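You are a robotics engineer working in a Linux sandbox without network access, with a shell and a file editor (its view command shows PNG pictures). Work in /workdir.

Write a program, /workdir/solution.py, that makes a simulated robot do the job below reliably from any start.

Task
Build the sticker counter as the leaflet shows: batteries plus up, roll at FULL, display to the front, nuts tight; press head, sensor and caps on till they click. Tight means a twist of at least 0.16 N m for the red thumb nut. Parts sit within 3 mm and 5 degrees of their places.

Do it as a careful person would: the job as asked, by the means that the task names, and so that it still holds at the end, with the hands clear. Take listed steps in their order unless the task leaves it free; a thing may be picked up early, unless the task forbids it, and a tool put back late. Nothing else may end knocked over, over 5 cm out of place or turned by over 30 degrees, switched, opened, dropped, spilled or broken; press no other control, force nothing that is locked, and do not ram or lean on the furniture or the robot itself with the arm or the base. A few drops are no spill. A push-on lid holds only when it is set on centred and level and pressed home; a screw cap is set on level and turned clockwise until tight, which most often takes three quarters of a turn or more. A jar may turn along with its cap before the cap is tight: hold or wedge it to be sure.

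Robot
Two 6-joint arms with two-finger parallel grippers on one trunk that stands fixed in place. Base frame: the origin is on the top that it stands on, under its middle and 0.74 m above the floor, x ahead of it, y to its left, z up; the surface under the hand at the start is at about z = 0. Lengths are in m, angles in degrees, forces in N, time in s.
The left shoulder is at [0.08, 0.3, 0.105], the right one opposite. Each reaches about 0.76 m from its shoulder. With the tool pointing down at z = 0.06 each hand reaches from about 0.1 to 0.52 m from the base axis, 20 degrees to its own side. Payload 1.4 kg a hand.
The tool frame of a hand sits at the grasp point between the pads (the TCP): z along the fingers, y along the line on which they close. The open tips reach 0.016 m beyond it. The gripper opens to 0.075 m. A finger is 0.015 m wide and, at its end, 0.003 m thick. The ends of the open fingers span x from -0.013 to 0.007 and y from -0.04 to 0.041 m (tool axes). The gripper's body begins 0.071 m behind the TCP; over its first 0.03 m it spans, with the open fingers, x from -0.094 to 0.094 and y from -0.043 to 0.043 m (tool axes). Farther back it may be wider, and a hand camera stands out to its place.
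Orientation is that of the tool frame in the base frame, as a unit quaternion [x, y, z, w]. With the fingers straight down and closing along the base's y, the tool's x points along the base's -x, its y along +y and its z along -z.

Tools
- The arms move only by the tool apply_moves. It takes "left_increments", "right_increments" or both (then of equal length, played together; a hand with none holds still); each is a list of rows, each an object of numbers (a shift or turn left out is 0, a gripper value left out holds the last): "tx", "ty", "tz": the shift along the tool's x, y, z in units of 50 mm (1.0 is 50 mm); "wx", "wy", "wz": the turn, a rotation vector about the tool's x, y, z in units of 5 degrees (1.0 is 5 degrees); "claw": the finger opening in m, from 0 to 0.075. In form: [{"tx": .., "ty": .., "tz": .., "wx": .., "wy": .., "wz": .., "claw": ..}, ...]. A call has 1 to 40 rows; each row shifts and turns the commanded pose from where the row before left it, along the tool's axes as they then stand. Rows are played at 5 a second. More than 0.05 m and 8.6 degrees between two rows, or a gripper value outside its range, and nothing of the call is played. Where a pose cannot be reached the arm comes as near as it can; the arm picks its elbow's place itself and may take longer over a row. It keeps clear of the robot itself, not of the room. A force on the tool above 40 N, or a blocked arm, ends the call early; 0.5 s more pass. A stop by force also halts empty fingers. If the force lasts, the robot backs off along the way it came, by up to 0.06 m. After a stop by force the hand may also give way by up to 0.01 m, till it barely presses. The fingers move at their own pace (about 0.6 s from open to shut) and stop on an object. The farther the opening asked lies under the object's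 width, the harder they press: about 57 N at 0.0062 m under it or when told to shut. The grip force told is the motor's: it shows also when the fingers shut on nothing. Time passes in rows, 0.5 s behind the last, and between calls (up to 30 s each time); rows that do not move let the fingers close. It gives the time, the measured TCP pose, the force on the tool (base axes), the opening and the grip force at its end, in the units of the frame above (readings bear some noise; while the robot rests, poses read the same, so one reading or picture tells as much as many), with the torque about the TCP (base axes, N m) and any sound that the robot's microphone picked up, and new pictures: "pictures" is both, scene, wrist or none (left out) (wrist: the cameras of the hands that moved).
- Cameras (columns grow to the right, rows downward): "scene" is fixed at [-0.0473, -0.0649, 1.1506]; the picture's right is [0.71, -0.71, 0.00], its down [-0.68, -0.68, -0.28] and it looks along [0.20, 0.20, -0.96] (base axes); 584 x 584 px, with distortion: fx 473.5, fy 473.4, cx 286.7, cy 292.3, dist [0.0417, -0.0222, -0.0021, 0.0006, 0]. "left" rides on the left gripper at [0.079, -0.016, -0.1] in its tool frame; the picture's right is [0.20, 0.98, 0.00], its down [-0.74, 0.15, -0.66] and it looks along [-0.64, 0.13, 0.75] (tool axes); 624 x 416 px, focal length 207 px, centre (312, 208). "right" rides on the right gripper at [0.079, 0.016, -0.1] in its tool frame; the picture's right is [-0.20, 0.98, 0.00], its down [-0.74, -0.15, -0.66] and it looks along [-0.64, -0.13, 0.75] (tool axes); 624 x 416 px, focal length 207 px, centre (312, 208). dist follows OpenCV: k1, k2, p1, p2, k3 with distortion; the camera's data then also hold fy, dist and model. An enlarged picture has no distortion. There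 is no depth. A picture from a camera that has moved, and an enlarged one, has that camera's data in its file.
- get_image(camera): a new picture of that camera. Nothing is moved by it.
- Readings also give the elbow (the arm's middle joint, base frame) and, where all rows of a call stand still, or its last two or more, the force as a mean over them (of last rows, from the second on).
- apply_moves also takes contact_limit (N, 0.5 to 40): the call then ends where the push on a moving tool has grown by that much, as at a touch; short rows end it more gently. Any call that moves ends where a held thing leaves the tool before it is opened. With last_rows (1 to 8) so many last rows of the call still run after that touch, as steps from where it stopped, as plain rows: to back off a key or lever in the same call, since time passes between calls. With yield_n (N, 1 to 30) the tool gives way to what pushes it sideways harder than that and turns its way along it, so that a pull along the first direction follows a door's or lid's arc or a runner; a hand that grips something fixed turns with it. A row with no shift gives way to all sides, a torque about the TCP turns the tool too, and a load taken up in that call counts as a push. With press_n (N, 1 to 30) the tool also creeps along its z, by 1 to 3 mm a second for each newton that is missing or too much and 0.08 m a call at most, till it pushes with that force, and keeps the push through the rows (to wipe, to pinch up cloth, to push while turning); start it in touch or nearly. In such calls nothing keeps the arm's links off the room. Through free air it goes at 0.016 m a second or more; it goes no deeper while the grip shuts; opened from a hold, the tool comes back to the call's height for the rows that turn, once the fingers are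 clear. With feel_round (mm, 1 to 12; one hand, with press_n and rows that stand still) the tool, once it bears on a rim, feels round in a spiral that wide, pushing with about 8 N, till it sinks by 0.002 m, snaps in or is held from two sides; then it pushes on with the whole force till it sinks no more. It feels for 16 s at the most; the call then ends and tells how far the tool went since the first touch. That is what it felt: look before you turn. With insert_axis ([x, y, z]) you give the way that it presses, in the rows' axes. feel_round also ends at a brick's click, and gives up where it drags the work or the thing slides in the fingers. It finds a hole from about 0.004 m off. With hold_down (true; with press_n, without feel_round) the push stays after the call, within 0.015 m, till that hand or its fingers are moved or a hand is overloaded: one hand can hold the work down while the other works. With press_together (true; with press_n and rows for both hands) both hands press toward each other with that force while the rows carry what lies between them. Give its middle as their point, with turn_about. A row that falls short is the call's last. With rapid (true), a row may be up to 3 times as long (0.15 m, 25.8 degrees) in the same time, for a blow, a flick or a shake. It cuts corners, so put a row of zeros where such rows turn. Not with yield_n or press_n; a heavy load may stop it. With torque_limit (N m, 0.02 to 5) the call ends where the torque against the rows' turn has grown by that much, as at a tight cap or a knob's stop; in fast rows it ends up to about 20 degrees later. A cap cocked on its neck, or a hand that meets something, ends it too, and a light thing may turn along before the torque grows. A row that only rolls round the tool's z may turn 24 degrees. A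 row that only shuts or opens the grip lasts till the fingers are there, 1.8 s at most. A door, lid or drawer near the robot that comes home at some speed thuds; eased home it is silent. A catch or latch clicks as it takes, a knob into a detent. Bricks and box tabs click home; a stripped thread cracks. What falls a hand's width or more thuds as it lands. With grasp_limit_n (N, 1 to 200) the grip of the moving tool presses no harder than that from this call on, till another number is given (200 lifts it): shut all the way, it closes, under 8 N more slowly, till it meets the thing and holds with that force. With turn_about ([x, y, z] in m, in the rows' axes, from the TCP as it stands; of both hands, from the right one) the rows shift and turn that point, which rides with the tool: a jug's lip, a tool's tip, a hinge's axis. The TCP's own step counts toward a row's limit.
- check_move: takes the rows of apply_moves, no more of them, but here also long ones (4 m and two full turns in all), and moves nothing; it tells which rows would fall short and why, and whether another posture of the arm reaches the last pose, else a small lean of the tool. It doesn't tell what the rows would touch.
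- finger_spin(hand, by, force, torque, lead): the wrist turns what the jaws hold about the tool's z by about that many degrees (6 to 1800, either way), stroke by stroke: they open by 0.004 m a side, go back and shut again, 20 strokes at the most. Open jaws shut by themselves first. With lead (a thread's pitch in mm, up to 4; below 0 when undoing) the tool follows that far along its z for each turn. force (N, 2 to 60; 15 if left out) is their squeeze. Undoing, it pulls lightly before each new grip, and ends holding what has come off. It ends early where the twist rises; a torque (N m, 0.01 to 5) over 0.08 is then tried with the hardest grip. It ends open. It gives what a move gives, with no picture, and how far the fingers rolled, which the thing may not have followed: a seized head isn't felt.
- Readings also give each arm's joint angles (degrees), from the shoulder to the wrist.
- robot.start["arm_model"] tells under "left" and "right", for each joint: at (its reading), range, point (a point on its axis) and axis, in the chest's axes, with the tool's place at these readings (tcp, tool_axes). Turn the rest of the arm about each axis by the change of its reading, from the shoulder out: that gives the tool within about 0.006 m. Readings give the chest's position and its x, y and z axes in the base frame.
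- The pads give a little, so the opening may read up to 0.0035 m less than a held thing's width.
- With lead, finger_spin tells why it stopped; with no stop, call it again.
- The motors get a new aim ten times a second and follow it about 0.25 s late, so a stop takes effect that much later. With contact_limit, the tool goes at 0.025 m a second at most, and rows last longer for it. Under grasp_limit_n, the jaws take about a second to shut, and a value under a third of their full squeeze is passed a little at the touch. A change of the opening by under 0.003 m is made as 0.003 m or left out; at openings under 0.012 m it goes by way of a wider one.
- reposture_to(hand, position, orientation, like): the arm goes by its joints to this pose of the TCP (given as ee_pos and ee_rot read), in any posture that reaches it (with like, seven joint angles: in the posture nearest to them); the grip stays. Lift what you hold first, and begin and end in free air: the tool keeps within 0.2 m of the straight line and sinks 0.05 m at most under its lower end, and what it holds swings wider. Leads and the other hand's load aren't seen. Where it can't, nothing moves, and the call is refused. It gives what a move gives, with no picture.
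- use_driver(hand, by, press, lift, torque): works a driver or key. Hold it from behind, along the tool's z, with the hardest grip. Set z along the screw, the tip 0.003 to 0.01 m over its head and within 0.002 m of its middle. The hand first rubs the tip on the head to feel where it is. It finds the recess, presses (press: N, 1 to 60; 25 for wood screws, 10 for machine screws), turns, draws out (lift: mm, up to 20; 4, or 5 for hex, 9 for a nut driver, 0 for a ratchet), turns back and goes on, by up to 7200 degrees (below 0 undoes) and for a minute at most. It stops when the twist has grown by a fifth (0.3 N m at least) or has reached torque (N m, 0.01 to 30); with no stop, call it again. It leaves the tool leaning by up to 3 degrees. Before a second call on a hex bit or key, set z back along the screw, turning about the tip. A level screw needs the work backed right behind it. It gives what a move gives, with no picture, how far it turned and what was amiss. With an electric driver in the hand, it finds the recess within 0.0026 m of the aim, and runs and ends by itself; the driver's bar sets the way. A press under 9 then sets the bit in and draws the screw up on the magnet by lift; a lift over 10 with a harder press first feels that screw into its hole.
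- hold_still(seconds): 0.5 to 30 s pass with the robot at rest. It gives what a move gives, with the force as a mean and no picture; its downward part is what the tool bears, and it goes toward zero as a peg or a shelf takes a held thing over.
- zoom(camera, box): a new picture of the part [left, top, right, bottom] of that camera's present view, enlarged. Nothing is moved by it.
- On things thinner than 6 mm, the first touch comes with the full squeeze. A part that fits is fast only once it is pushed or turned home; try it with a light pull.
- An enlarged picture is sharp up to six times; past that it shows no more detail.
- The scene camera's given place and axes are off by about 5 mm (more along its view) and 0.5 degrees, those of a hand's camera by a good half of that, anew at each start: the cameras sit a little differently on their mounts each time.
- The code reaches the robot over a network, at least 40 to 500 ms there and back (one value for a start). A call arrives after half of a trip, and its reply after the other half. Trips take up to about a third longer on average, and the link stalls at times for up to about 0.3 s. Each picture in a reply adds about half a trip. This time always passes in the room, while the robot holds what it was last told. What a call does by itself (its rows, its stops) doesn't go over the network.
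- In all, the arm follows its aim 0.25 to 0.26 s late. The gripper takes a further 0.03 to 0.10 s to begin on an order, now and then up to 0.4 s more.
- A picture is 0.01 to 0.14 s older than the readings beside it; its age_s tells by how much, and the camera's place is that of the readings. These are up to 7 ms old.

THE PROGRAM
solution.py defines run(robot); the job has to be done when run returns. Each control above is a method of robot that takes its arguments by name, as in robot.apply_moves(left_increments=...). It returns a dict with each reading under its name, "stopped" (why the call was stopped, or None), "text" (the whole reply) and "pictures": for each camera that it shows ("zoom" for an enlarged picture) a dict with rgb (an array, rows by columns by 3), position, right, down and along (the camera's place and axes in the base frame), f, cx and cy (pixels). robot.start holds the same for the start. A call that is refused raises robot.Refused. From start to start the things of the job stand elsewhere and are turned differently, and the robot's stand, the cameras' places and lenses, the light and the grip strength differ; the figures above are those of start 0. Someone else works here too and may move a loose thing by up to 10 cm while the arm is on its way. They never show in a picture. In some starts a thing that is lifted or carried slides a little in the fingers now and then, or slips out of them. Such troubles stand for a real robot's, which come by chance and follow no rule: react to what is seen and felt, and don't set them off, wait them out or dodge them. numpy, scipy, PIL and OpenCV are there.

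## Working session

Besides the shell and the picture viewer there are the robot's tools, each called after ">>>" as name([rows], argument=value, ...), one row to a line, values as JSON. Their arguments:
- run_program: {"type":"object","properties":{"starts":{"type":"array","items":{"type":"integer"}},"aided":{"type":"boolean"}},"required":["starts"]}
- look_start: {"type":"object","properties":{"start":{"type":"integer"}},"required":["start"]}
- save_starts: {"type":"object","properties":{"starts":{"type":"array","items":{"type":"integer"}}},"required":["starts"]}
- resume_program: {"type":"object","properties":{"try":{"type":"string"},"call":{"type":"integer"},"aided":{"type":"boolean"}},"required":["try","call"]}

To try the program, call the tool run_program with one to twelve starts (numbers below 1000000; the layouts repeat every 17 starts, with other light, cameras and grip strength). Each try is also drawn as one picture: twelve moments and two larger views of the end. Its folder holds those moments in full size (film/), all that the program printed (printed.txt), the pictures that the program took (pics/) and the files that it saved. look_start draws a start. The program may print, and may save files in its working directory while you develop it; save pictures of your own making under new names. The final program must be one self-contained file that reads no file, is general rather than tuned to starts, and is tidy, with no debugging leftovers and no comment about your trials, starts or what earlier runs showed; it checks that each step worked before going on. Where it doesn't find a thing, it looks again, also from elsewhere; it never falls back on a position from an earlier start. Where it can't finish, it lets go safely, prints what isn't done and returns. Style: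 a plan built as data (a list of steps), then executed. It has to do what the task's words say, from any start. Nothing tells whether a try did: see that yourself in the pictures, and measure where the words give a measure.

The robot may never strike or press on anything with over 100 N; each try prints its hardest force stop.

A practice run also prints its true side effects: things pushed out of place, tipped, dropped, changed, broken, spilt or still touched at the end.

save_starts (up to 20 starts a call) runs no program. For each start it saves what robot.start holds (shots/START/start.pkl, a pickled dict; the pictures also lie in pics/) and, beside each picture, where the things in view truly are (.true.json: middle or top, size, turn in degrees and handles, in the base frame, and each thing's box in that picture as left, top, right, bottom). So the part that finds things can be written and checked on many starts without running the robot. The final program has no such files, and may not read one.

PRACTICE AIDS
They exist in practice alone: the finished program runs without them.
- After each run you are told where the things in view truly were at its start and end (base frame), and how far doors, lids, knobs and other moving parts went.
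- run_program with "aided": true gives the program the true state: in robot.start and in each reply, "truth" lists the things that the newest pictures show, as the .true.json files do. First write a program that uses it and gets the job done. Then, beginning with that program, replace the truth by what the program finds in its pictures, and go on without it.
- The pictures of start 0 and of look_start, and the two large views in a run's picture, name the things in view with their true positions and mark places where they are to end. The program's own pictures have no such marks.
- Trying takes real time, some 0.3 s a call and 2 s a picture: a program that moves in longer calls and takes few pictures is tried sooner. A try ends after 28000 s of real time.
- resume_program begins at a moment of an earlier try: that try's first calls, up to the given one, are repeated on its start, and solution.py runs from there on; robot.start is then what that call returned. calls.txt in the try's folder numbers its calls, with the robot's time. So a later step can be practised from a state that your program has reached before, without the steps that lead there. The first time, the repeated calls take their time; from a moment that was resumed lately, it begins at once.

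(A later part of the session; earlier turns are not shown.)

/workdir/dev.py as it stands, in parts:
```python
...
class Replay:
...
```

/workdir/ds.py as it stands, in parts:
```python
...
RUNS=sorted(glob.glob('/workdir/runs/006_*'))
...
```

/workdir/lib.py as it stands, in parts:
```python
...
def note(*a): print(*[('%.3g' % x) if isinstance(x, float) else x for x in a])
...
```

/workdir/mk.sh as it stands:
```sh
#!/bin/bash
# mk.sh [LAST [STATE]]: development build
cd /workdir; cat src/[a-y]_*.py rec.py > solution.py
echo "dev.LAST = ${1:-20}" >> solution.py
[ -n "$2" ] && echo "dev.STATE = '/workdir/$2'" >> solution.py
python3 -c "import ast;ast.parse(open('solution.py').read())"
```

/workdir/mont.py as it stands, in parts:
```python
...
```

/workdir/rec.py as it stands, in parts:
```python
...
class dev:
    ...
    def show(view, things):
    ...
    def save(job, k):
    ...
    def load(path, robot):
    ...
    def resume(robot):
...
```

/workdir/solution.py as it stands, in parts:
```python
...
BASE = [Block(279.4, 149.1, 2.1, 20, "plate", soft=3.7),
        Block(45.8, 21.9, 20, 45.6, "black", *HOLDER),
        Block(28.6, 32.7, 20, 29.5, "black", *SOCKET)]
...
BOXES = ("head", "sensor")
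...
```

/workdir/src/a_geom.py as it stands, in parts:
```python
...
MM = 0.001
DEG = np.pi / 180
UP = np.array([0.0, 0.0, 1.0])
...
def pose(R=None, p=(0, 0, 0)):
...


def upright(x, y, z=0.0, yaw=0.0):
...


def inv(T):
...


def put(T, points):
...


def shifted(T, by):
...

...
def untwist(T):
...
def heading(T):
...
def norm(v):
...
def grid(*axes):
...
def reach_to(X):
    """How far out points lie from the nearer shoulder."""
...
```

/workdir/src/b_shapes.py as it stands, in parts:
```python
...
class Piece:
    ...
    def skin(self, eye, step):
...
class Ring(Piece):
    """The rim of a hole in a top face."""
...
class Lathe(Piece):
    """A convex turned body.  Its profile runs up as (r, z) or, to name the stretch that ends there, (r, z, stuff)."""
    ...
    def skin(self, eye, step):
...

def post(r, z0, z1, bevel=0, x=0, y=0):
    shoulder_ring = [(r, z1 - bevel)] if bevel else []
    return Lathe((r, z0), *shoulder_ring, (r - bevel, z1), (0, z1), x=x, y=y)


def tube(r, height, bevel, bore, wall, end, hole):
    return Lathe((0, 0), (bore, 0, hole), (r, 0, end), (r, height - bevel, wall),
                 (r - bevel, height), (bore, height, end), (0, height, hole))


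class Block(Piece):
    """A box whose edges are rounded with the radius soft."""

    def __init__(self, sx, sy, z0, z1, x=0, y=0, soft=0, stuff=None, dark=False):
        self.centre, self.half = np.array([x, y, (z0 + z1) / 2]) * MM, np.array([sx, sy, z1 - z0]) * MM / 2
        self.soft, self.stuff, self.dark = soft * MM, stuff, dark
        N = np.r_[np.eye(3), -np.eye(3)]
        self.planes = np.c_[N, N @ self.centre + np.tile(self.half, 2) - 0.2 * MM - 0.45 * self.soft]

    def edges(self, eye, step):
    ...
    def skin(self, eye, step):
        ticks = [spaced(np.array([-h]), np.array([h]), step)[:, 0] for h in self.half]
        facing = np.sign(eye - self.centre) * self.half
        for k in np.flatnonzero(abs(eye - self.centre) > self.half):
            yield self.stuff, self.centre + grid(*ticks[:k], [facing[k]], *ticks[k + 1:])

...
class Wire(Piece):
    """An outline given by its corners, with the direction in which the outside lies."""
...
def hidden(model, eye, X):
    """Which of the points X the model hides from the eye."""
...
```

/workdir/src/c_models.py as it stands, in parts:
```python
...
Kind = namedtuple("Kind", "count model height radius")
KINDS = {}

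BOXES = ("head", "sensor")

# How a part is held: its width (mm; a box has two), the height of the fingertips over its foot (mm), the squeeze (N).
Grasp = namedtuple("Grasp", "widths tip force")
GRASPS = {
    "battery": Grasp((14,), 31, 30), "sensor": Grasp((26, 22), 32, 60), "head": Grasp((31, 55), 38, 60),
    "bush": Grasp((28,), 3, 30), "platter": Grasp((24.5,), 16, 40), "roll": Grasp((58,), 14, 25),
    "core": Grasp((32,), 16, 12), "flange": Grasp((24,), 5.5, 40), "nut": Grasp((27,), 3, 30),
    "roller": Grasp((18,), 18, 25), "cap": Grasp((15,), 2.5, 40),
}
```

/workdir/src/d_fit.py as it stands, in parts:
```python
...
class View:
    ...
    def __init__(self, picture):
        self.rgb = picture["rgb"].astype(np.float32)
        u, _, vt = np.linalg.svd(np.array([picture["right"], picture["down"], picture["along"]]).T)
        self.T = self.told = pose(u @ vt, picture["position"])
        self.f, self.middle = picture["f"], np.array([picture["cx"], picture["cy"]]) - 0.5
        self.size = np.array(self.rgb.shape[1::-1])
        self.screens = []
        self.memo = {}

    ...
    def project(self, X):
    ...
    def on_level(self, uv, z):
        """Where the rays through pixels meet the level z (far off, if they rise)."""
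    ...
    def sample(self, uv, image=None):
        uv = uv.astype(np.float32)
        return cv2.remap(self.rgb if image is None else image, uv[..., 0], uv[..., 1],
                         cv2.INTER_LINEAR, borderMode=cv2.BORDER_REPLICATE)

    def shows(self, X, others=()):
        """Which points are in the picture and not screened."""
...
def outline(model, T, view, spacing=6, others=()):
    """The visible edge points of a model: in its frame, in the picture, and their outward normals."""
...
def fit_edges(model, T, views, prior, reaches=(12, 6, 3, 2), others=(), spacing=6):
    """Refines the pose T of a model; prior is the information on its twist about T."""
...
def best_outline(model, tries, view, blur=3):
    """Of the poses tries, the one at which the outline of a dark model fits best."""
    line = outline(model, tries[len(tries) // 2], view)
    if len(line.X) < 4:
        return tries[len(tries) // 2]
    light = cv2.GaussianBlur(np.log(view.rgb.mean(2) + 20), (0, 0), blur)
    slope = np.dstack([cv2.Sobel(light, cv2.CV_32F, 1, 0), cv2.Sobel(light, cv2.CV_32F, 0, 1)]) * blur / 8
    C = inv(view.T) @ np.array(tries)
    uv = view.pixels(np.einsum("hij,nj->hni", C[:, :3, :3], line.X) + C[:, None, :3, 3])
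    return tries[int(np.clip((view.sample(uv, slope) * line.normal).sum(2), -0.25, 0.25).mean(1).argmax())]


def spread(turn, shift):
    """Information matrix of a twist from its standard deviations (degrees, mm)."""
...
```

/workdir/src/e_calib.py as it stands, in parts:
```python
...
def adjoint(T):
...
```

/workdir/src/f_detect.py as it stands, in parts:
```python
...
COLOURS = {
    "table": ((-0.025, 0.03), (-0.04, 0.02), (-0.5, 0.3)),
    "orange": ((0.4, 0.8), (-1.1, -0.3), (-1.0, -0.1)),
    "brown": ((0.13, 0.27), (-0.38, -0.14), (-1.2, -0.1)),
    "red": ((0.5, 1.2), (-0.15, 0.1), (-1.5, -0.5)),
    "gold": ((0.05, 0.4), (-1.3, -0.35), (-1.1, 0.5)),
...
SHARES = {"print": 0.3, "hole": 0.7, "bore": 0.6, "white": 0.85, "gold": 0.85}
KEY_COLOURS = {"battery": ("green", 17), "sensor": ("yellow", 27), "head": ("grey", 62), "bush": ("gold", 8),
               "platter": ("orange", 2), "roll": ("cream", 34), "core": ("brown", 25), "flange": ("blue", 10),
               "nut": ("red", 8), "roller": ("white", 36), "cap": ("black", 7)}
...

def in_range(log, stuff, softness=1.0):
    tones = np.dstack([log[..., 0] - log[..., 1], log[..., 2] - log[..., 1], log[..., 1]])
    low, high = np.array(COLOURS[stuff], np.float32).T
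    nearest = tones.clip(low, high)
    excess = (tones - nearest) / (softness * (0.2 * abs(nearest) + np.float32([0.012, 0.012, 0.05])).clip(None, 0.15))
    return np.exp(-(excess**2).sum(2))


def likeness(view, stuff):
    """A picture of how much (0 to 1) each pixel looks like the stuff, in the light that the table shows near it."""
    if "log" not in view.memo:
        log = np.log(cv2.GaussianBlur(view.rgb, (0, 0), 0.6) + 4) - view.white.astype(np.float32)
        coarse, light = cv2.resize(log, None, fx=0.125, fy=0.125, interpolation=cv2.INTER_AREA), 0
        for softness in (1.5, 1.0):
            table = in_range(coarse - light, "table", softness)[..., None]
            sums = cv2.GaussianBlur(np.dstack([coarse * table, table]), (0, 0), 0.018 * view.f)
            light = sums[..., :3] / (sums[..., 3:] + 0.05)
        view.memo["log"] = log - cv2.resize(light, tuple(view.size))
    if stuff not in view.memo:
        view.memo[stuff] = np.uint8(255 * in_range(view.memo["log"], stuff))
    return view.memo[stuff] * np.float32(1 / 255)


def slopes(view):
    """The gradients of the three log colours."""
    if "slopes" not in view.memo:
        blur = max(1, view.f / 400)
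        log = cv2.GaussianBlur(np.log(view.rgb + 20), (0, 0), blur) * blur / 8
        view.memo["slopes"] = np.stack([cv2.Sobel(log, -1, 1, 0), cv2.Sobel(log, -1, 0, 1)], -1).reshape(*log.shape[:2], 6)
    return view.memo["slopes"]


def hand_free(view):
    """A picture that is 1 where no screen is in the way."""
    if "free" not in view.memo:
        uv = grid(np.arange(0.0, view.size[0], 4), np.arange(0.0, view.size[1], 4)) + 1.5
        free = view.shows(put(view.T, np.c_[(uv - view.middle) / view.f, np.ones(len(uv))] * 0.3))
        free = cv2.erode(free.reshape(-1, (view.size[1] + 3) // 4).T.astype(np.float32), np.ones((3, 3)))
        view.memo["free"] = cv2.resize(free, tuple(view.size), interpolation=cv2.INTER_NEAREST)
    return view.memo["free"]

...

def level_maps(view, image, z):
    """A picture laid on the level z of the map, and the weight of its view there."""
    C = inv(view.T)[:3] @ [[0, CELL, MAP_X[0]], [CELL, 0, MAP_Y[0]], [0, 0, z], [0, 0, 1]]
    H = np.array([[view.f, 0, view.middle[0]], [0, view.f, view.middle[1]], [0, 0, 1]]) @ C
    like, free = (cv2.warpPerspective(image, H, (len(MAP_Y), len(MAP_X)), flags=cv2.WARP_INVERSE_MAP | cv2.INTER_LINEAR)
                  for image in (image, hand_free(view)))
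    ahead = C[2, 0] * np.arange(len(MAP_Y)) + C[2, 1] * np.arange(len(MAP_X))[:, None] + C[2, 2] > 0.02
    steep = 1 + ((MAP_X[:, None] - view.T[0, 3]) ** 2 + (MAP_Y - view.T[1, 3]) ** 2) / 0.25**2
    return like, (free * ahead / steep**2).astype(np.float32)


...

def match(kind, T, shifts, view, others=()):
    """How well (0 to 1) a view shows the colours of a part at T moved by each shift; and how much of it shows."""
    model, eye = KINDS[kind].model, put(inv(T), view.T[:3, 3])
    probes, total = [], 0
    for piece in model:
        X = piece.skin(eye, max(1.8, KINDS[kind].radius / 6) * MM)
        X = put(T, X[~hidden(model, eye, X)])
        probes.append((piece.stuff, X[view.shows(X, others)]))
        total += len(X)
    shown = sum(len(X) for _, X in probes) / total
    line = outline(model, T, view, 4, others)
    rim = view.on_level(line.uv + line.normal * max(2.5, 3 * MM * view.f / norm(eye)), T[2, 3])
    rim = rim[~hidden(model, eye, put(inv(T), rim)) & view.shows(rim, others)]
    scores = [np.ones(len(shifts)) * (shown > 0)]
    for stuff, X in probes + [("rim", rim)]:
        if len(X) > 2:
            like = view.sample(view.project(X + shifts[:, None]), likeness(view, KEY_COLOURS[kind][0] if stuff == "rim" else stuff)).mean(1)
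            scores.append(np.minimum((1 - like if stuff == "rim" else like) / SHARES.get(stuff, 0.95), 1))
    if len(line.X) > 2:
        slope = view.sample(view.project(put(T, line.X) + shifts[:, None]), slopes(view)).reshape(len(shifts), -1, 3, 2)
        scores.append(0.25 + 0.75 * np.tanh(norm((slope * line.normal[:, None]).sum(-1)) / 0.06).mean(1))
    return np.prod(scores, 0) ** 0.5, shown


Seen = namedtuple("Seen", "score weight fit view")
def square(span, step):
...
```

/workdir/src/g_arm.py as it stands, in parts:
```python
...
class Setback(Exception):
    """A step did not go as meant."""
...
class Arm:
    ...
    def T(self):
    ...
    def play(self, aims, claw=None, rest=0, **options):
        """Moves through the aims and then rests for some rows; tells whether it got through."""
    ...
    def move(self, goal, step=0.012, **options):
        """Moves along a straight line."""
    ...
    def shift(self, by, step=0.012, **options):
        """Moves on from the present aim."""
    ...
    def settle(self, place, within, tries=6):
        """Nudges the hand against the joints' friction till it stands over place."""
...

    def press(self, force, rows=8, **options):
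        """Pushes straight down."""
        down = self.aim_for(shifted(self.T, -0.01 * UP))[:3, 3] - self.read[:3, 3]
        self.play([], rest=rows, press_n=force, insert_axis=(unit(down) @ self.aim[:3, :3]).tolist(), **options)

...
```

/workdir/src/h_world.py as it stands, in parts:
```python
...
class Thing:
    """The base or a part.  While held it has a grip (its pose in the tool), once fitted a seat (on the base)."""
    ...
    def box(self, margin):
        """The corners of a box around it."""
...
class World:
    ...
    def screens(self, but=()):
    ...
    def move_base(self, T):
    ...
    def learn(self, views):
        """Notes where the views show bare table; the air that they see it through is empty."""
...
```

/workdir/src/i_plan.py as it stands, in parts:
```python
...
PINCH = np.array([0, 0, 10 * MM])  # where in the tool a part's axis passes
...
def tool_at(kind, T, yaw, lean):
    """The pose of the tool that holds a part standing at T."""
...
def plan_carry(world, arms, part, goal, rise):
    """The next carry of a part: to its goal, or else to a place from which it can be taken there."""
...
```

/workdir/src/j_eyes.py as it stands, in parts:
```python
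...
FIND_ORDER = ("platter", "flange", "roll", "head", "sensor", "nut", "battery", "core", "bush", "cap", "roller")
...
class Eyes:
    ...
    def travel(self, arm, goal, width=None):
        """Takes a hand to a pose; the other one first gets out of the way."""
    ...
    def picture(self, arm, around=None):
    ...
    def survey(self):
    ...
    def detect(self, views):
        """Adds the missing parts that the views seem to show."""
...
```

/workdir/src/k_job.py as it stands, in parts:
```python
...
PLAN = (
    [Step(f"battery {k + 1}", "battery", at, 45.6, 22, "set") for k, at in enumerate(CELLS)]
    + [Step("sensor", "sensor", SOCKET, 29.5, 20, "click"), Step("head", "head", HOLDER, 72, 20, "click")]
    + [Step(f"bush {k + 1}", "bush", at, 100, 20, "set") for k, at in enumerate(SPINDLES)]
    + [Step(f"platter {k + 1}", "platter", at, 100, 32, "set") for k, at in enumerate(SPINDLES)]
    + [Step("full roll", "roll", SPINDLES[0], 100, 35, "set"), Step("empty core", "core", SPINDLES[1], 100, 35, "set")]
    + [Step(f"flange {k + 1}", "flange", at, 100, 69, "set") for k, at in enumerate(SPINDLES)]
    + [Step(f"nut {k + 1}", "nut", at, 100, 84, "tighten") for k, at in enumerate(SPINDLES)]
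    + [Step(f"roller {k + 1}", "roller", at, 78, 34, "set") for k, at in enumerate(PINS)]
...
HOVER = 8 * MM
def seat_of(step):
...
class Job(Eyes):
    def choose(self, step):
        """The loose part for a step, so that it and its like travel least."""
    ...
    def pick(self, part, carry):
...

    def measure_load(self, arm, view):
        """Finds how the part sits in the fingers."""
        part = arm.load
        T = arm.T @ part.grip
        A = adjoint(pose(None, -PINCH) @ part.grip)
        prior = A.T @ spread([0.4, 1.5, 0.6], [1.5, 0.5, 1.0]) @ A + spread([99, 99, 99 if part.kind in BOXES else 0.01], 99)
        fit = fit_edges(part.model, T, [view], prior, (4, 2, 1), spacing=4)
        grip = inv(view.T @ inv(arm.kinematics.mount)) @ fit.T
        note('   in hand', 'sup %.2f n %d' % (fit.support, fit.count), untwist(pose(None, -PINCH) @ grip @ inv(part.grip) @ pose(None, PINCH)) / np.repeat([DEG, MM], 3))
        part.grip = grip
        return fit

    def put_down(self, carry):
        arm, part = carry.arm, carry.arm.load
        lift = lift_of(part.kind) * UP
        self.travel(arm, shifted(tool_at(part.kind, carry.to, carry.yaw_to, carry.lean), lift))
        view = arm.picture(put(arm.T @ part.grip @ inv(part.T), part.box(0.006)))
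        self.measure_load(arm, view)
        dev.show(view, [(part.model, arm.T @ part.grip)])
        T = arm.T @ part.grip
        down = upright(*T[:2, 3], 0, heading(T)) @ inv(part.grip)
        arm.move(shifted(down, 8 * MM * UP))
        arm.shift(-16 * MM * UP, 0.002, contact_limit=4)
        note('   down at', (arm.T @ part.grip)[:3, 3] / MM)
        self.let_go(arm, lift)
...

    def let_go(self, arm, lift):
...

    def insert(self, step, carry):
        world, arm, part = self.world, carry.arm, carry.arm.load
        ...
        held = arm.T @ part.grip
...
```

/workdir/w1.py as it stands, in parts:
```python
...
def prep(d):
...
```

```bash
cd /workdir; python3 - <<'E'
def sub(f,a,b,n=1):
    s=open(f).read();assert s.count(a)>=1,(f,a);open(f,'w').write(s.replace(a,b) if n==0 else s.replace(a,b,n))
sub('src/c_models.py','KINDS = {}','''KINDS = {
    "battery": Kind(2, [Lathe((0, 0), (7, 0), (7, 34.5, "green"), (7, 48, "gold"), (6.4, 48.6), (0, 48.6)),
                        Lathe((0, 48.6), (2.7, 48.6), (2.7, 50), (0, 50))], 50, 7),
    "sensor": Kind(1, [Block(22, 26, 0, 54, soft=0.4, stuff=("yellow", "yellow")),
                       *[Wire([(11, y, 15), (11, y, 54), (-11, y, 54), (-11, y, 15)], (0, y, 0)) for y in (-2, 2)]], 54, 17),
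    "head": Kind(1, [Block(54.8, 31, 0, 62, soft=0.6, stuff=("side", "grey"))], 62, 32),
    "bush": Kind(2, [tube(14, 12, 0.5, 5.35, "gold", "gold", "hole")], 12, 14),
    "platter": Kind(2, [Lathe((0, 0), (45, 0, "orange"), (45, 3.6), (44.6, 4), (0, 4, "orange")),
                        Lathe((0, 4), (12.25, 4), (12.25, 34, "orange"), (10.25, 36), (5.2, 36, "orange"), (0, 36, "hole"))], 36, 45),
    "roll": Kind(1, [tube(28.95, 34, 0, 12.65, "print", "cream", "hole"), Ring(14.5, 34)], 34, 29),
    "core": Kind(1, [tube(15.85, 34, 0, 12.7, "brown", "brown", "hole")], 34, 16),
    "flange": Kind(2, [Lathe((0, 0), (42, 0, "clear"), (42, 3), (0, 3, "clear")),
                       Lathe((0, 3), (11.9, 3), (11.9, 14.8, "blue"), (5.2, 14.8, "blue"), (0, 14.8, "hole"))], 15, 42),
    "nut": Kind(2, [Lathe((0, 1.2), (13.45, 1.2, "red"), (13.45, 12.2, "red"), (0, 12.2, "red")),
                    Lathe((6.9, 12.2), (6.9, 13), (4.2, 13, "gold"), (0, 13, "hole"))], 13, 14),
    "roller": Kind(3, [tube(9, 36, 0.5, 3.3, "shade", "white", "bore")], 36, 9),
    "cap": Kind(3, [Lathe((0, 0), (7.4, 0, "black"), (7.4, 11.2, "black"), (0, 11.2, "black"))], 12, 7.5),
}''')
sub('src/b_shapes.py','''def post(r, z0, z1, bevel=0, x=0, y=0):
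    shoulder_ring = [(r, z1 - bevel)] if bevel else []
    return Lathe((r, z0), *shoulder_ring, (r - bevel, z1), (0, z1), x=x, y=y)


def tube(r, height, bevel, bore, wall, end, hole):
    return Lathe((0, 0), (bore, 0, hole), (r, 0, end), (r, height - bevel, wall),
                 (r - bevel, height), (bore, height, end), (0, height, hole))
''','''def post(r, z0, z1, bevel=0, x=0, y=0):
    return Lathe((r, z0), (r, z1 - bevel), *[(r - bevel, z1)] * (bevel > 0), (0, z1), x=x, y=y)


def tube(r, height, bevel, bore, wall, end, hole):
    return Lathe((0, 0), (bore, 0, hole), (r, 0, end), (r, height - bevel, wall),
                 *[(r - bevel, height)] * (bevel > 0), (bore, height, end), (0, height, hole))
''')
sub('src/b_shapes.py','''    """A box whose edges are rounded with the radius soft."""''','''    """A box whose edges are rounded with the radius soft; stuff names its sides and its top."""''')
sub('src/b_shapes.py','yield self.stuff, self.centre','yield self.stuff[int(k == 2)], self.centre')
sub('src/d_fit.py','self.rgb = picture["rgb"].astype(np.float32)','self.rgb = np.ascontiguousarray(picture["rgb"], np.uint8)')
sub('src/d_fit.py','''                         cv2.INTER_LINEAR, borderMode=cv2.BORDER_REPLICATE)''','''                         cv2.INTER_LINEAR, borderMode=cv2.BORDER_REPLICATE).astype(np.float32)''')
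s=open('src/f_detect.py').read()
a=s.index('def in_range');b=s.index('def level_maps')
s=s[:a]+'''def in_range(log, stuff, softness=1.0):
    """How much (0 to 1) log colours look like the stuff."""
    tones = np.stack([log[..., 0] - log[..., 1], log[..., 2] - log[..., 1], log[..., 1]], -1)
    low, high = np.array(COLOURS[stuff], np.float32).T
    nearest = tones.clip(low, high)
    excess = (tones - nearest) / (softness * (0.2 * abs(nearest) + np.float32([0.012, 0.012, 0.05])).clip(None, 0.15))
    return np.exp(-(excess**2).sum(-1))


def likeness(view, stuff, uv=None):
    """How much each pixel (or those at uv) looks like the stuff, in the light that the table shows near it."""
    if "log" not in view.memo:
        log = np.log(cv2.GaussianBlur(np.float32(view.rgb), (0, 0), 0.6) + 4) - np.float32(view.white)
        coarse, light = cv2.resize(log, None, fx=0.125, fy=0.125, interpolation=cv2.INTER_AREA), 0
        for softness in (1.5, 1.0):
            table = in_range(coarse - light, "table", softness)[..., None]
            sums = cv2.GaussianBlur(np.dstack([coarse * table, table]), (0, 0), 0.018 * view.f)
            light = sums[..., :3] / (sums[..., 3:] + 0.05)
        view.memo["log"] = np.int16(4000 * (log - cv2.resize(light, tuple(view.size))))
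    return in_range((np.float32(view.memo["log"]) if uv is None else view.sample(uv, view.memo["log"])) / 4000, stuff)


def slopes(view, uv=None):
    """The gradients of the three log colours in each pixel, or at uv."""
    if "slopes" not in view.memo:
        blur = max(1, view.f / 400)
        log = cv2.GaussianBlur(np.log(np.float32(view.rgb) + 20), (0, 0), blur) * blur / 8
        both = np.stack([cv2.Sobel(log, -1, 1, 0), cv2.Sobel(log, -1, 0, 1)], -1).reshape(*log.shape[:2], 6)
        view.memo["slopes"] = np.uint8((128.5 + 400 * both).clip(0, 255))
    return ((np.float32(view.memo["slopes"]) if uv is None else view.sample(uv, view.memo["slopes"])) - 128) / 400


def hand_free(view):
    """A picture that is 1 where no screen is in the way."""
    if "free" not in view.memo:
        uv = grid(np.arange(0.0, view.size[0], 4), np.arange(0.0, view.size[1], 4)) + 1.5
        free = view.shows(put(view.T, np.c_[(uv - view.middle) / view.f, np.ones(len(uv))] * 0.3))
        view.memo["free"] = cv2.erode(np.float32(free.reshape(-1, (view.size[1] + 3) // 4).T), np.ones((3, 3)))
    return cv2.resize(view.memo["free"], tuple(view.size), interpolation=cv2.INTER_NEAREST)


def ground(view):
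    """A picture that is 1 on the table: smooth, of its colour, and of one piece with that near the robot."""
    table, edge = likeness(view, "table"), (slopes(view) ** 2).sum(2) > 3 * 0.018**2
    n, labels = cv2.connectedComponents(cv2.erode(np.uint8((table > 0.4) & ~edge), None), connectivity=4)
    X = square(0.25, 0.006) + view.T[:3, 3] * [1, 1, 0]
    uv = view.project(X[(reach_to(X) < 0.39) & view.shows(X)]).astype(int)
    keep = (np.bincount(labels[uv[:, 1], uv[:, 0]], minlength=n) > 20) & (np.arange(n) > 0)
    return cv2.dilate(np.uint8(keep[labels]), np.ones((7, 7))) * table


'''+s[b:]
a=s.index('def match');b=s.index('Seen = ')
s=s[:a]+'''def match(kind, T, shifts, view, others=()):
    """How well (0 to 1) a view shows the colours of a part at T moved by each shift; and how much of it shows."""
    model, eye = KINDS[kind].model, put(inv(T), view.T[:3, 3])
    patches = [patch for piece in model for patch in piece.skin(eye, max(1.8, KINDS[kind].radius / 6) * MM)]
    stuffs, X = np.concatenate([[stuff] * len(X) for stuff, X in patches]), np.concatenate([X for _, X in patches])
    facing = ~hidden(model, eye, X)
    shown = facing & view.shows(put(T, X), others)
    line = outline(model, T, view, 4, others)
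    rim = view.on_level(line.uv + line.normal * max(2.5, 3 * MM * view.f / norm(eye)), put(T, line.X)[:, 2:])
    rim = rim[~hidden(model, eye, put(inv(T), rim)) & view.shows(rim, others)]
    scores = [np.ones(len(shifts)) * shown.any()]
    for stuff in np.unique(stuffs[shown]):
        uv = view.project(put(T, X[shown & (stuffs == stuff)]) + shifts[:, None])
        if uv.shape[1] > 2:
            scores.append(np.minimum(likeness(view, stuff, uv).mean(1) / SHARES.get(stuff, 0.95), 1))
    if len(rim) > 2:
        scores.append(np.minimum((1 - likeness(view, KEY_COLOURS[kind][0], view.project(rim + shifts[:, None])).mean(1)) / 0.95, 1))
    if len(line.X) > 2:
        slope = slopes(view, view.project(put(T, line.X) + shifts[:, None])).reshape(len(shifts), -1, 3, 2)
        scores.append(0.25 + 0.75 * np.tanh(norm((slope * line.normal[:, None]).sum(-1)) / 0.06).mean(1))
    return np.prod(scores, 0) ** 0.5, shown.sum() / max(facing.sum(), 1)


'''+s[b:]
open('src/f_detect.py','w').write(s)
E
cat > d1.py <<'E'
from w1 import *
import sys,resource
class FakeEyes(Eyes):
    def __init__(s): s.world=World();s.mistaken=[]
if __name__=='__main__':
  for d in RUNS[int(sys.argv[1])::2]:
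    t=time.time();K,B,views,P=prep(d);E=FakeEyes();W=E.world;W.base=Thing('base',B);W.learn(views)
    import lib;lib.note=lambda *a:0
    E.detect(views);old=pickle.load(open(d+'/det.pkl','rb'));s='%s: '%d[-3:]
    for k in FIND_ORDER:
        n=KINDS[k].count;tr=[T for kk,T,_ in P if kk==k];full=len(tr)>=n;tr=tr if full else tr+[T for c,T in old[k][:n] if c>.4];e=lambda T:min(norm(T[:3,3]-x[:3,3]) for x in tr)*1000 if tr else 99
        C=[(p.score,p.T) for p in W.parts if p.kind==k]
        s+=k[:4]+' '+','.join('%d%s'%(c*100,('' if e(T)<4 else '(%d)'%e(T) if e(T)<15 else '?')) for c,T in C)+'-'*(n-len(C))+' '
    print(s,'%.0fs %dMB'%(time.time()-t,resource.getrusage(0).ru_maxrss/1000),flush=True)
E
export OMP_NUM_THREADS=1 OPENBLAS_NUM_THREADS=1; python3 d1.py 0 & python3 d1.py 1; wait
```

```text
rt0: plat 81,80 flan 89,83 roll 71 head - sens 71 nut 65,65 batt 93,93 core 80 bush 81,73 cap 89,86,85 roll 83,79,53  35s 210MB
rt1: plat 82,81 flan 91,89 roll 75 head 75 sens 64(4) nut 68,65 batt 89,86 core 49 bush 69,49 cap 95,93,90 roll 86,84,83  36s 210MB
t10: plat 84,84 flan 89,78 roll 80 head 77 sens 74 nut 67,56 batt 95- core - bush 82,79 cap 89,88,81 roll 80,67,62  34s 214MB
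t11: plat 86,80 flan 87,84 roll 79 head 71 sens 73 nut 68,64 batt 92,91 core 67 bush 82,79 cap 90,89,86 roll 73,72,48  34s 217MB
t14: plat 84,73 flan 86,76 roll 77 head 48 sens 88 nut 70,67 batt 94,91 core 79 bush 80,77 cap 88,83,81 roll 77,77,70  34s 214MB
t15: plat 81,81 flan 84,77 roll 76 head 78? sens 82 nut 63,60 batt 94,92 core 81(4) bush 89,83 cap 89,86,86 roll 84,73,70  35s 217MB
rt2: plat 82,80 flan 89,87 roll 69 head 71 sens 79 nut 65,59 batt 94,89 core 35(4) bush 77,49 cap 89,87,86 roll 77,69,51  33s 218MB
rt3: plat 84,73 flan 89,87 roll 76 head 77 sens 76 nut 64,61 batt 93,92 core 57 bush 87,80 cap 90,89,89 roll 84,82,81  35s 217MB
rt6: plat 84,81 flan 90,76 roll 47 head 69 sens 79 nut 72,68 batt 96,87 core 74 bush 80,60 cap 91,89,88 roll 86,84-  34s 218MB
rt7: plat 83,81 flan 88,87 roll 81 head 46 sens 59 nut 71,65 batt 89,78 core 82 bush 88,85 cap 91,87,86 roll 82,75,67  32s 217MB
rt9: plat 83,82 flan 87,80 roll 74 head 56 sens 75 nut 67,59 batt 91,87 core 80 bush 82,80 cap 85,83,82 roll 85,76,75  36s 219MB
rt8: plat 83,81 flan 85,83 roll 69 head 70 sens 79 nut 69,67 batt 95,88(5) core 71 bush 84,81 cap 89,84,81 roll 61,54(4)-  37s 218MB
```

```bash
cd /workdir; python3 - <<'E'
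s=open('src/k_job.py').read()
a=s.index('    def measure_load');b=s.index('    def put_down')
s=s[:a]+'''    def measure_load(self, arm, view):
        """Finds how the part sits in the fingers."""
        part, tool = arm.load, view.T @ inv(arm.kinematics.mount)
        A = adjoint(pose(None, -PINCH) @ part.grip)
        prior = A.T @ spread([0.4, 1.5, 0.6], [2.5, 0.6, 2]) @ A + spread([99, 99, 99 if part.kind in BOXES else 0.01], 99)
        fits = [fit_edges(part.model, tool @ shifted(part.grip, by), [view], prior, (3, 2, 1), spacing=4)
                for by in grid([0, -2, 2], [0], [0, -2, 2]) * MM]
        fit = max(fits, key=lambda fit: fit.support)
        grip = inv(tool) @ fit.T
        note('   in hand', 'sup %.2f n %d' % (fit.support, fit.count), untwist(pose(None, -PINCH) @ grip @ inv(part.grip) @ pose(None, PINCH)) / np.repeat([DEG, MM], 3), np.array([f.support for f in fits]) * 10)
        part.grip = grip
        return fit

'''+s[b:]
a=s.index('    def insert');
s=s[:a]+'''    def look_down(self, arm):
        """Measures the held part and, in the same view, the base under it."""
        world, part = self.world, arm.load
        held = arm.T @ part.grip
        views = [arm.picture(), arm.picture(np.r_[put(held @ inv(part.T), part.box(0.004)), [held[:3, 3] - 0.035 * UP]])]
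        self.measure_load(arm, views[1])
        held = arm.T @ part.grip
        fit = fit_edges(BASE, world.base.T, views, spread(0.5, 3), (6, 3, 2, 1), world.screens([world.base]) + [(part.model, held)])
        note('   base', 'sup %.2f n %d' % (fit.support, fit.count), untwist(inv(world.base.T) @ fit.T) / np.repeat([DEG, MM], 3))
        for view in views: dev.show(view, [(part.model, held), (BASE, fit.T)])
        if fit.support < 0.5:
            raise Setback("the base is not where it was")
        return fit.T

    def insert(self, step, carry):
        world, arm, part = self.world, carry.arm, carry.arm.load
        rise = (step.entry - step.seat) * MM
        self.travel(arm, shifted(tool_at(part.kind, carry.to, carry.yaw_to, carry.lean), (rise + HOVER) * UP))
        base = self.look_down(arm)
        seat = base @ seat_of(step)
        if part.kind not in BOXES:
            seat = seat @ upright(0, 0, 0, heading(inv(seat) @ arm.T @ part.grip))
        home, axis = seat @ inv(part.grip), seat[:3, 2]
        height = lambda: put(inv(base), (arm.T @ part.grip)[:3, 3])[2] / MM
        def say(what):
            off = (base @ seat_of(step))
            note('   %s %.1f' % (what, height()), (inv(off) @ arm.T @ part.grip)[:2, 3] / MM, 'tilt', (inv(off) @ arm.T @ part.grip)[:2, 2] / DEG, 'F', arm.force, 'bias', (arm.aim - arm.read)[:3, 3] / MM, 'w %.1f' % (arm.width / MM))
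        start = shifted(home, (rise + 2.5 * MM) * axis)
        arm.move(start)
        arm.settle(start[:3, 3], 0.5 * MM)
        say('over')
        for k in range(9):
            before = height()
            arm.shift(-(height() - step.seat + 6) * MM * axis, 0.002, contact_limit=5)
            say('stopped at')
            if height() < step.seat + (5 if step.finish == "click" else 2):
                break
            if k == 0:
                base2, grip = None, part.grip
                base2 = self.look_down(arm)
                note('   second look', (inv(base2 @ seat_of(step)) @ arm.T @ part.grip)[:3, 3] / MM + [0, 0, step.seat])
                part.grip = grip
            before = height()
            arm.rub(3 + k % 3)
            say('rubbed to')
            if k >= 3 and k % 2 and before - height() < 1.5:
                arm.press(10, 3, feel_round=9)
                say('felt to')
        if step.finish == "click":
            arm.press(28, 10)
            say('pressed to')
        if height() > step.seat + 2.5 and step.finish != "tighten":
            arm.shift((step.entry + 8 - height()) * MM * axis)
            raise Setback(f"the {part.kind} did not go in")
        self.let_go(arm, (rise + HOVER) * UP)
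        part.seat = seat_of(step)
        world.move_base(upright(*base[:2, 3], 0, heading(base)))
        view = arm.picture(part.box(0.02))
        dev.show(view, [(part.model, part.T)])

    def fit(self, step):
        for _ in range(4):
            part, goal = self.choose(step), self.world.base.T @ seat_of(step)
            carry = plan_carry(self.world, self.arms, part, goal, (step.entry - step.seat) * MM + HOVER)
            self.pick(part, carry)
            if carry.to is goal:
                return self.insert(step, carry)
            self.put_down(carry)


def run(robot):
    job = dev.resume(robot) or Job(robot)
    if job.world.base is None:
        job.survey()
    for step in PLAN[job.__dict__.get('done', 0):dev.LAST]:
        dev.save(job, PLAN.index(step))
        note(step.name.upper())
        job.fit(step)
    dev.save(job, dev.LAST)
'''
s=s.replace('SPINDLES[0], 100, 35','SPINDLES[0], 100, 36').replace('SPINDLES[1], 100, 35','SPINDLES[1], 100, 36').replace('at, 100, 69','at, 100, 70').replace('at, 100, 84','at, 100, 85')
open('src/k_job.py','w').write(s)
s=open('src/g_arm.py').read()
s=s.replace('''    def press(self''','''    def rub(self, radius):
        """Feels for a hole in a widening spiral (mm), bearing lightly on its rim."""
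        turn = np.linspace(0, 1, 40)
        spiral = (1 + (radius - 1) * turn)[:, None] * np.c_[np.cos(10 * np.pi * turn), np.sin(10 * np.pi * turn), 0 * turn]
        spiral[-3:] *= [[0.6], [0.3], [0]]
        self.play([shifted(self.aim, (by - 2.5 * UP) * MM) for by in spiral])
        self.aim = self.aim

    def press(self''')
open('src/g_arm.py','w').write(s)
E
./mk.sh 14
```

```text
(no output)
```

>>> run_program(starts=[1,2,3,6])

```text
start 1: the program ran to its end; ended at 4 s after 3 calls; force stops 0; side effects: none; picture: runs/011_start1/film.png
truly, at the start (base frame, m): sticker counter base middle [0.344, 0.127, 0.05], turned -89.0 degrees; orange reel platter middle [0.302, 0.469, 0.018], turned 22.0 degrees; clear top flange middle [0.191, -0.028, 0.008], turned -24.0 degrees; brass thrust bush middle [0.089, 0.576, 0.006], turned 150.0 degrees; orange reel platter middle [0.292, 0.34, 0.018], turned 166.0 degrees; clear top flange middle [0.387, -0.101, 0.008], turned 169.0 degrees; full sticker roll middle [0.435, 0.487, 0.017], turned -32.0 degrees; empty card core middle [0.147, 0.418, 0.017], turned -91.0 degrees; white guide roller middle [0.218, 0.128, 0.018], turned 70.0 degrees; white guide roller middle [0.467, -0.097, 0.018], turned -28.0 degrees; white guide roller middle [0.148, -0.128, 0.018], turned -87.0 degrees; green battery middle [0.615, -0.138, 0.025], turned 146.0 degrees; green battery middle [0.111, -0.118, 0.025], turned 136.0 degrees; red thumb nut middle [0.465, 0.107, 0.007], turned -46.0 degrees; red thumb nut middle [0.46, 0.209, 0.007], turned -167.0 degrees; black pin cap middle [0.396, -0.305, 0.006], turned -28.0 degrees
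truly, at the end (base frame, m): sticker counter base middle [0.344, 0.127, 0.05], turned -89.0 degrees; orange reel platter middle [0.302, 0.469, 0.018], turned 22.0 degrees; clear top flange middle [0.191, -0.028, 0.008], turned -24.0 degrees; brass thrust bush middle [0.089, 0.576, 0.006], turned 150.0 degrees; orange reel platter middle [0.292, 0.34, 0.018], turned 166.0 degrees; clear top flange middle [0.387, -0.101, 0.008], turned 169.0 degrees; full sticker roll middle [0.435, 0.487, 0.017], turned -32.0 degrees; white guide roller middle [0.218, 0.128, 0.018], turned 70.0 degrees; white guide roller middle [0.467, -0.097, 0.018], turned -28.0 degrees; white guide roller middle [0.148, -0.128, 0.018], turned -87.0 degrees; green battery middle [0.615, -0.138, 0.025], turned 146.0 degrees; green battery middle [0.111, -0.118, 0.025], turned 136.0 degrees; red thumb nut middle [0.465, 0.107, 0.007], turned -46.0 degrees; red thumb nut middle [0.46, 0.209, 0.007], turned -167.0 degrees; black pin cap middle [0.396, -0.305, 0.006], turned -28.0 degrees; black pin cap middle [0.238, -0.325, 0.006], turned 69.0 degrees
CRASH imgproc/src/filter.simd.hpp:3096: error: (-213:The function/feature is not implemented) Unsupported combination of buffer format (=6), and destination format (=5) in function 'getLinearColumnFilter'

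start 2: the program ran to its end; ended at 3 s after 3 calls; force stops 0; side effects: none; picture: runs/011_start2/film.png
truly, at the start (base frame, m): sticker counter base middle [0.292, 0.076, 0.05], turned 0.0 degrees; brass thrust bush middle [0.099, 0.407, 0.006], turned -25.0 degrees; orange reel platter middle [0.251, 0.306, 0.018], turned 40.0 degrees; clear top flange middle [0.245, -0.338, 0.008], turned -138.0 degrees; brass thrust bush middle [0.2, 0.44, 0.006], turned 45.0 degrees; orange reel platter middle [0.376, 0.234, 0.018], turned -92.0 degrees; clear top flange middle [0.433, -0.098, 0.008], turned -179.0 degrees; full sticker roll middle [0.487, 0.432, 0.017], turned 20.0 degrees; empty card core middle [0.288, 0.468, 0.017], turned -153.0 degrees; white guide roller middle [0.563, -0.156, 0.018], turned -7.0 degrees; white guide roller middle [0.465, -0.274, 0.018], turned -41.0 degrees; white guide roller middle [0.502, -0.158, 0.018], turned -69.0 degrees; green battery middle [0.347, -0.133, 0.025], turned 88.0 degrees; green battery middle [0.488, -0.217, 0.025], turned -151.0 degrees; red thumb nut middle [0.387, 0.374, 0.007], turned 7.0 degrees; red thumb nut middle [0.484, 0.189, 0.007], turned 45.0 degrees
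truly, at the end (base frame, m): sticker counter base middle [0.292, 0.076, 0.05], turned 0.0 degrees; brass thrust bush middle [0.099, 0.407, 0.006], turned -25.0 degrees; orange reel platter middle [0.251, 0.306, 0.018], turned 40.0 degrees; clear top flange middle [0.245, -0.338, 0.008], turned -138.0 degrees; brass thrust bush middle [0.2, 0.44, 0.006], turned 45.0 degrees; orange reel platter middle [0.376, 0.234, 0.018], turned -92.0 degrees; clear top flange middle [0.433, -0.098, 0.008], turned -179.0 degrees; full sticker roll middle [0.487, 0.432, 0.017], turned 20.0 degrees; empty card core middle [0.288, 0.468, 0.017], turned -153.0 degrees; white guide roller middle [0.563, -0.156, 0.018], turned -7.0 degrees; white guide roller middle [0.465, -0.274, 0.018], turned -41.0 degrees; white guide roller middle [0.502, -0.158, 0.018], turned -69.0 degrees; green battery middle [0.347, -0.133, 0.025], turned 88.0 degrees; green battery middle [0.488, -0.217, 0.025], turned -151.0 degrees; red thumb nut middle [0.387, 0.374, 0.007], turned 7.0 degrees; red thumb nut middle [0.484, 0.189, 0.007], turned 45.0 degrees
CRASH imgproc/src/filter.simd.hpp:3096: error: (-213:The function/feature is not implemented) Unsupported combination of buffer format (=6), and destination format (=5) in function 'getLinearColumnFilter'

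start 3: the program ran to its end; ended at 3 s after 3 calls; force stops 0; side effects: none; picture: runs/011_start3/film.png
truly, at the start (base frame, m): sticker counter base middle [0.335, 0.12, 0.05], turned -90.0 degrees; brass thrust bush middle [0.157, 0.252, 0.006], turned -165.0 degrees; orange reel platter middle [0.277, 0.502, 0.018], turned 143.0 degrees; clear top flange middle [0.192, -0.297, 0.008], turned 90.0 degrees; brass thrust bush middle [0.18, 0.439, 0.006], turned 34.0 degrees; orange reel platter middle [0.461, 0.341, 0.018], turned 179.0 degrees; clear top flange middle [0.47, -0.085, 0.008], turned -102.0 degrees; full sticker roll middle [0.4, 0.432, 0.017], turned 180.0 degrees; empty card core middle [0.338, 0.364, 0.017], turned -18.0 degrees; white guide roller middle [0.333, -0.114, 0.018], turned 69.0 degrees; white guide roller middle [0.129, -0.001, 0.018], turned -159.0 degrees; white guide roller middle [0.371, -0.285, 0.018], turned -37.0 degrees; green battery middle [0.376, -0.109, 0.025], turned 146.0 degrees; green battery middle [0.583, -0.138, 0.025], turned -105.0 degrees; red thumb nut middle [0.495, 0.23, 0.007], turned 171.0 degrees; red thumb nut middle [0.486, 0.097, 0.007], turned -100.0 degrees
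truly, at the end (base frame, m): sticker counter base middle [0.335, 0.12, 0.05], turned -90.0 degrees; brass thrust bush middle [0.157, 0.252, 0.006], turned -165.0 degrees; orange reel platter middle [0.277, 0.502, 0.018], turned 143.0 degrees; clear top flange middle [0.192, -0.297, 0.008], turned 90.0 degrees; orange reel platter middle [0.461, 0.341, 0.018], turned 179.0 degrees; clear top flange middle [0.47, -0.085, 0.008], turned -102.0 degrees; full sticker roll middle [0.4, 0.432, 0.017], turned 180.0 degrees; empty card core middle [0.338, 0.364, 0.017], turned -18.0 degrees; white guide roller middle [0.333, -0.114, 0.018], turned 69.0 degrees; white guide roller middle [0.129, -0.001, 0.018], turned -159.0 degrees; white guide roller middle [0.371, -0.285, 0.018], turned -37.0 degrees; green battery middle [0.376, -0.109, 0.025], turned 146.0 degrees; green battery middle [0.583, -0.138, 0.025], turned -105.0 degrees; red thumb nut middle [0.495, 0.23, 0.007], turned 171.0 degrees; red thumb nut middle [0.486, 0.097, 0.007], turned -100.0 degrees; black pin cap middle [0.536, -0.163, 0.006], turned 64.0 degrees
CRASH imgproc/src/filter.simd.hpp:3096: error: (-213:The function/feature is not implemented) Unsupported combination of buffer format (=6), and destination format (=5) in function 'getLinearColumnFilter'

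start 6: the program ran to its end; ended at 4 s after 3 calls; force stops 0; side effects: none; picture: runs/011_start6/film.png
truly, at the start (base frame, m): sticker counter base middle [0.337, 0.123, 0.05], turned -90.0 degrees; brass thrust bush middle [0.487, 0.301, 0.006], turned 46.0 degrees; orange reel platter middle [0.23, 0.366, 0.018], turned 61.0 degrees; clear top flange middle [0.181, -0.319, 0.008], turned -107.0 degrees; brass thrust bush middle [0.094, 0.446, 0.006], turned 62.0 degrees; orange reel platter middle [0.392, 0.378, 0.018], turned -161.0 degrees; clear top flange middle [0.402, -0.105, 0.008], turned -123.0 degrees; full sticker roll middle [0.311, 0.514, 0.017], turned -102.0 degrees; empty card core middle [0.216, 0.162, 0.017], turned -93.0 degrees; white guide roller middle [0.241, -0.125, 0.018], turned -146.0 degrees; white guide roller middle [0.388, -0.238, 0.018], turned -8.0 degrees; green battery middle [0.189, -0.148, 0.025], turned -64.0 degrees; green battery middle [0.491, 0.107, 0.025], turned 119.0 degrees; red thumb nut middle [0.447, 0.229, 0.007], turned -106.0 degrees; red thumb nut middle [0.457, 0.167, 0.007], turned -25.0 degrees; black pin cap middle [0.307, -0.379, 0.006], turned 22.0 degrees
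truly, at the end (base frame, m): sticker counter base middle [0.337, 0.123, 0.05], turned -90.0 degrees; brass thrust bush middle [0.487, 0.301, 0.006], turned 46.0 degrees; orange reel platter middle [0.23, 0.366, 0.018], turned 61.0 degrees; clear top flange middle [0.181, -0.319, 0.008], turned -107.0 degrees; brass thrust bush middle [0.094, 0.446, 0.006], turned 62.0 degrees; orange reel platter middle [0.392, 0.378, 0.018], turned -161.0 degrees; clear top flange middle [0.402, -0.105, 0.008], turned -123.0 degrees; full sticker roll middle [0.311, 0.514, 0.017], turned -102.0 degrees; empty card core middle [0.216, 0.162, 0.017], turned -93.0 degrees; white guide roller middle [0.172, 0.093, 0.018], turned -46.0 degrees; white guide roller middle [0.241, -0.125, 0.018], turned -146.0 degrees; white guide roller middle [0.388, -0.238, 0.018], turned -8.0 degrees; green battery middle [0.189, -0.148, 0.025], turned -64.0 degrees; green battery middle [0.491, 0.107, 0.025], turned 119.0 degrees; red thumb nut middle [0.447, 0.229, 0.007], turned -106.0 degrees; red thumb nut middle [0.457, 0.167, 0.007], turned -25.0 degrees
CRASH imgproc/src/filter.simd.hpp:3096: error: (-213:The function/feature is not implemented) Unsupported combination of buffer format (=6), and destination format (=5) in function 'getLinearColumnFilter'
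```

```bash
cd /workdir; sed -i 's/np.log(view.rgb.mean(2) + 20)/np.log(np.float32(view.rgb).mean(2) + 20)/' src/d_fit.py; python3 -m pip list 2>/dev/null | tr -s ' ' | tr '\n' ';'; which gcc g++ cc; cat > smoke.py <<'E'
from lib import *
import sys,time
r=Replay(sys.argv[1]);t=time.time()
try: run(r) if 0 else (lambda j:(j.survey(),[j.fit(s) for s in PLAN]))(Job(r))
except Replay.End as e: print('end',e,r.i,time.time()-t)
E
python3 smoke.py runs/009_start0 2>&1 | cut -c1-200 | grep -v 'found\|route' | tail -30
```

```text
   mount left 0.95 [1.15 1.36 2.28]
   mount right 0.52 [ 5.76  2.68 -4.55]
   mount right 0.93 [2.2  3.42 0.47]
   base [335.27 119.94] -90 lllllrrr [ 3.  1.  1. 16.  5.  1.  1.  4.]
   look at [472.92  11.62  18.  ] left
   inspect roller [472.92  11.62] 0.49 -> 0.00 [0. 0.]
   look at [450. 730.  20.] left
   look at [ 97.5 710.   20. ] None
   look at [485.  55.  20.] left
end call 51: apply_moves recorded, get_image asked 51 66.42733430862427which: no gcc in (/usr/local/sbin:/usr/local/bin:/usr/sbin:/usr/bin:/sbin:/bin)
which: no g++ in (/usr/local/sbin:/usr/local/bin:/usr/sbin:/usr/bin:/sbin:/bin)
which: no cc in (/usr/local/sbin:/usr/local/bin:/usr/sbin:/usr/bin:/sbin:/bin)
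```

```bash
cd /workdir; grep -v route runs/009_start0/notes.txt | head -40 | cut -c1-150 | grep -v found; python3 -c "import sys;print(sys.version)"; python3 -c "import numba" ; python3 -c "import mujoco"
```

```text
[3]    mount left 0.95 [1.2 1.4 2.3]
[6]    mount right 0.52 [ 5.6  2.7 -4.3]
[8]    mount right 0.93 [2.2 3.4 0.5]
[42]    base [335.2 119.9] -90 lllllrrr [ 3.  1.  1. 16.  5.  1.  1.  4.]
[42]    look at [211.3 354.9  18. ] left
[46]    inspect platter [211.3 354.9] 0.56 -> 0.80 [-1.   1.4]
[46]    look at [472.8  12.   18. ] left
[49]    inspect roller [472.8  12. ] 0.54 -> 0.94 [1.2 1.4]
[49]    display left 1 0.23 px 8
[49]    display left 1 0.22 px 10
[49]    display left 1 0.22 px 8
[49]    display left 1 0.17 px 5
[49]    display left 1 0.22 px 8
[49]    display right -1 -0.01 px 5
[49]    display right -1 -0.01 px 4
[49]    head [461.   80.3] -160 evidence -1.9
[49] state 0 cpu 49 mem 528
[49] BATTERY 1
[49]    direct right 7.1 [27. 15. 45.]
[49]    chosen right 4.7 [20. 15. 60.] [200.  50.   0.]
3.13.15 (main, Aug  5 2026, 12:25:43) [GCC 15.3.0]Traceback (most recent call last):
  File "<string>", line 1, in <module>
    import numba
ModuleNotFoundError: No module named 'numba'
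```

```bash
cd /workdir; python3 -c "import mujoco;print(mujoco.__version__)"; for gl in osmesa egl; do MUJOCO_GL=$gl python3 -c "
import mujoco,time
m=mujoco.MjModel.from_xml_string('<mujoco><visual><global offwidth=\"624\" offheight=\"416\"/></visual><worldbody><light/><geom size=\".1\"/></worldbody></mujoco>');d=mujoco.MjData(m);r=mujoco.Renderer(m,416,624);r.update_scene(d);t=time.time();print(r.render().shape,time.time()-t)" 2>&1 | tail -1; done
```

```text
3.10.0
AttributeError: 'NoneType' object has no attribute 'glGetError'
AttributeError: 'NoneType' object has no attribute 'eglQueryString'
```

```bash
cd /workdir; ./mk.sh 14
```

```text
(no output)
```

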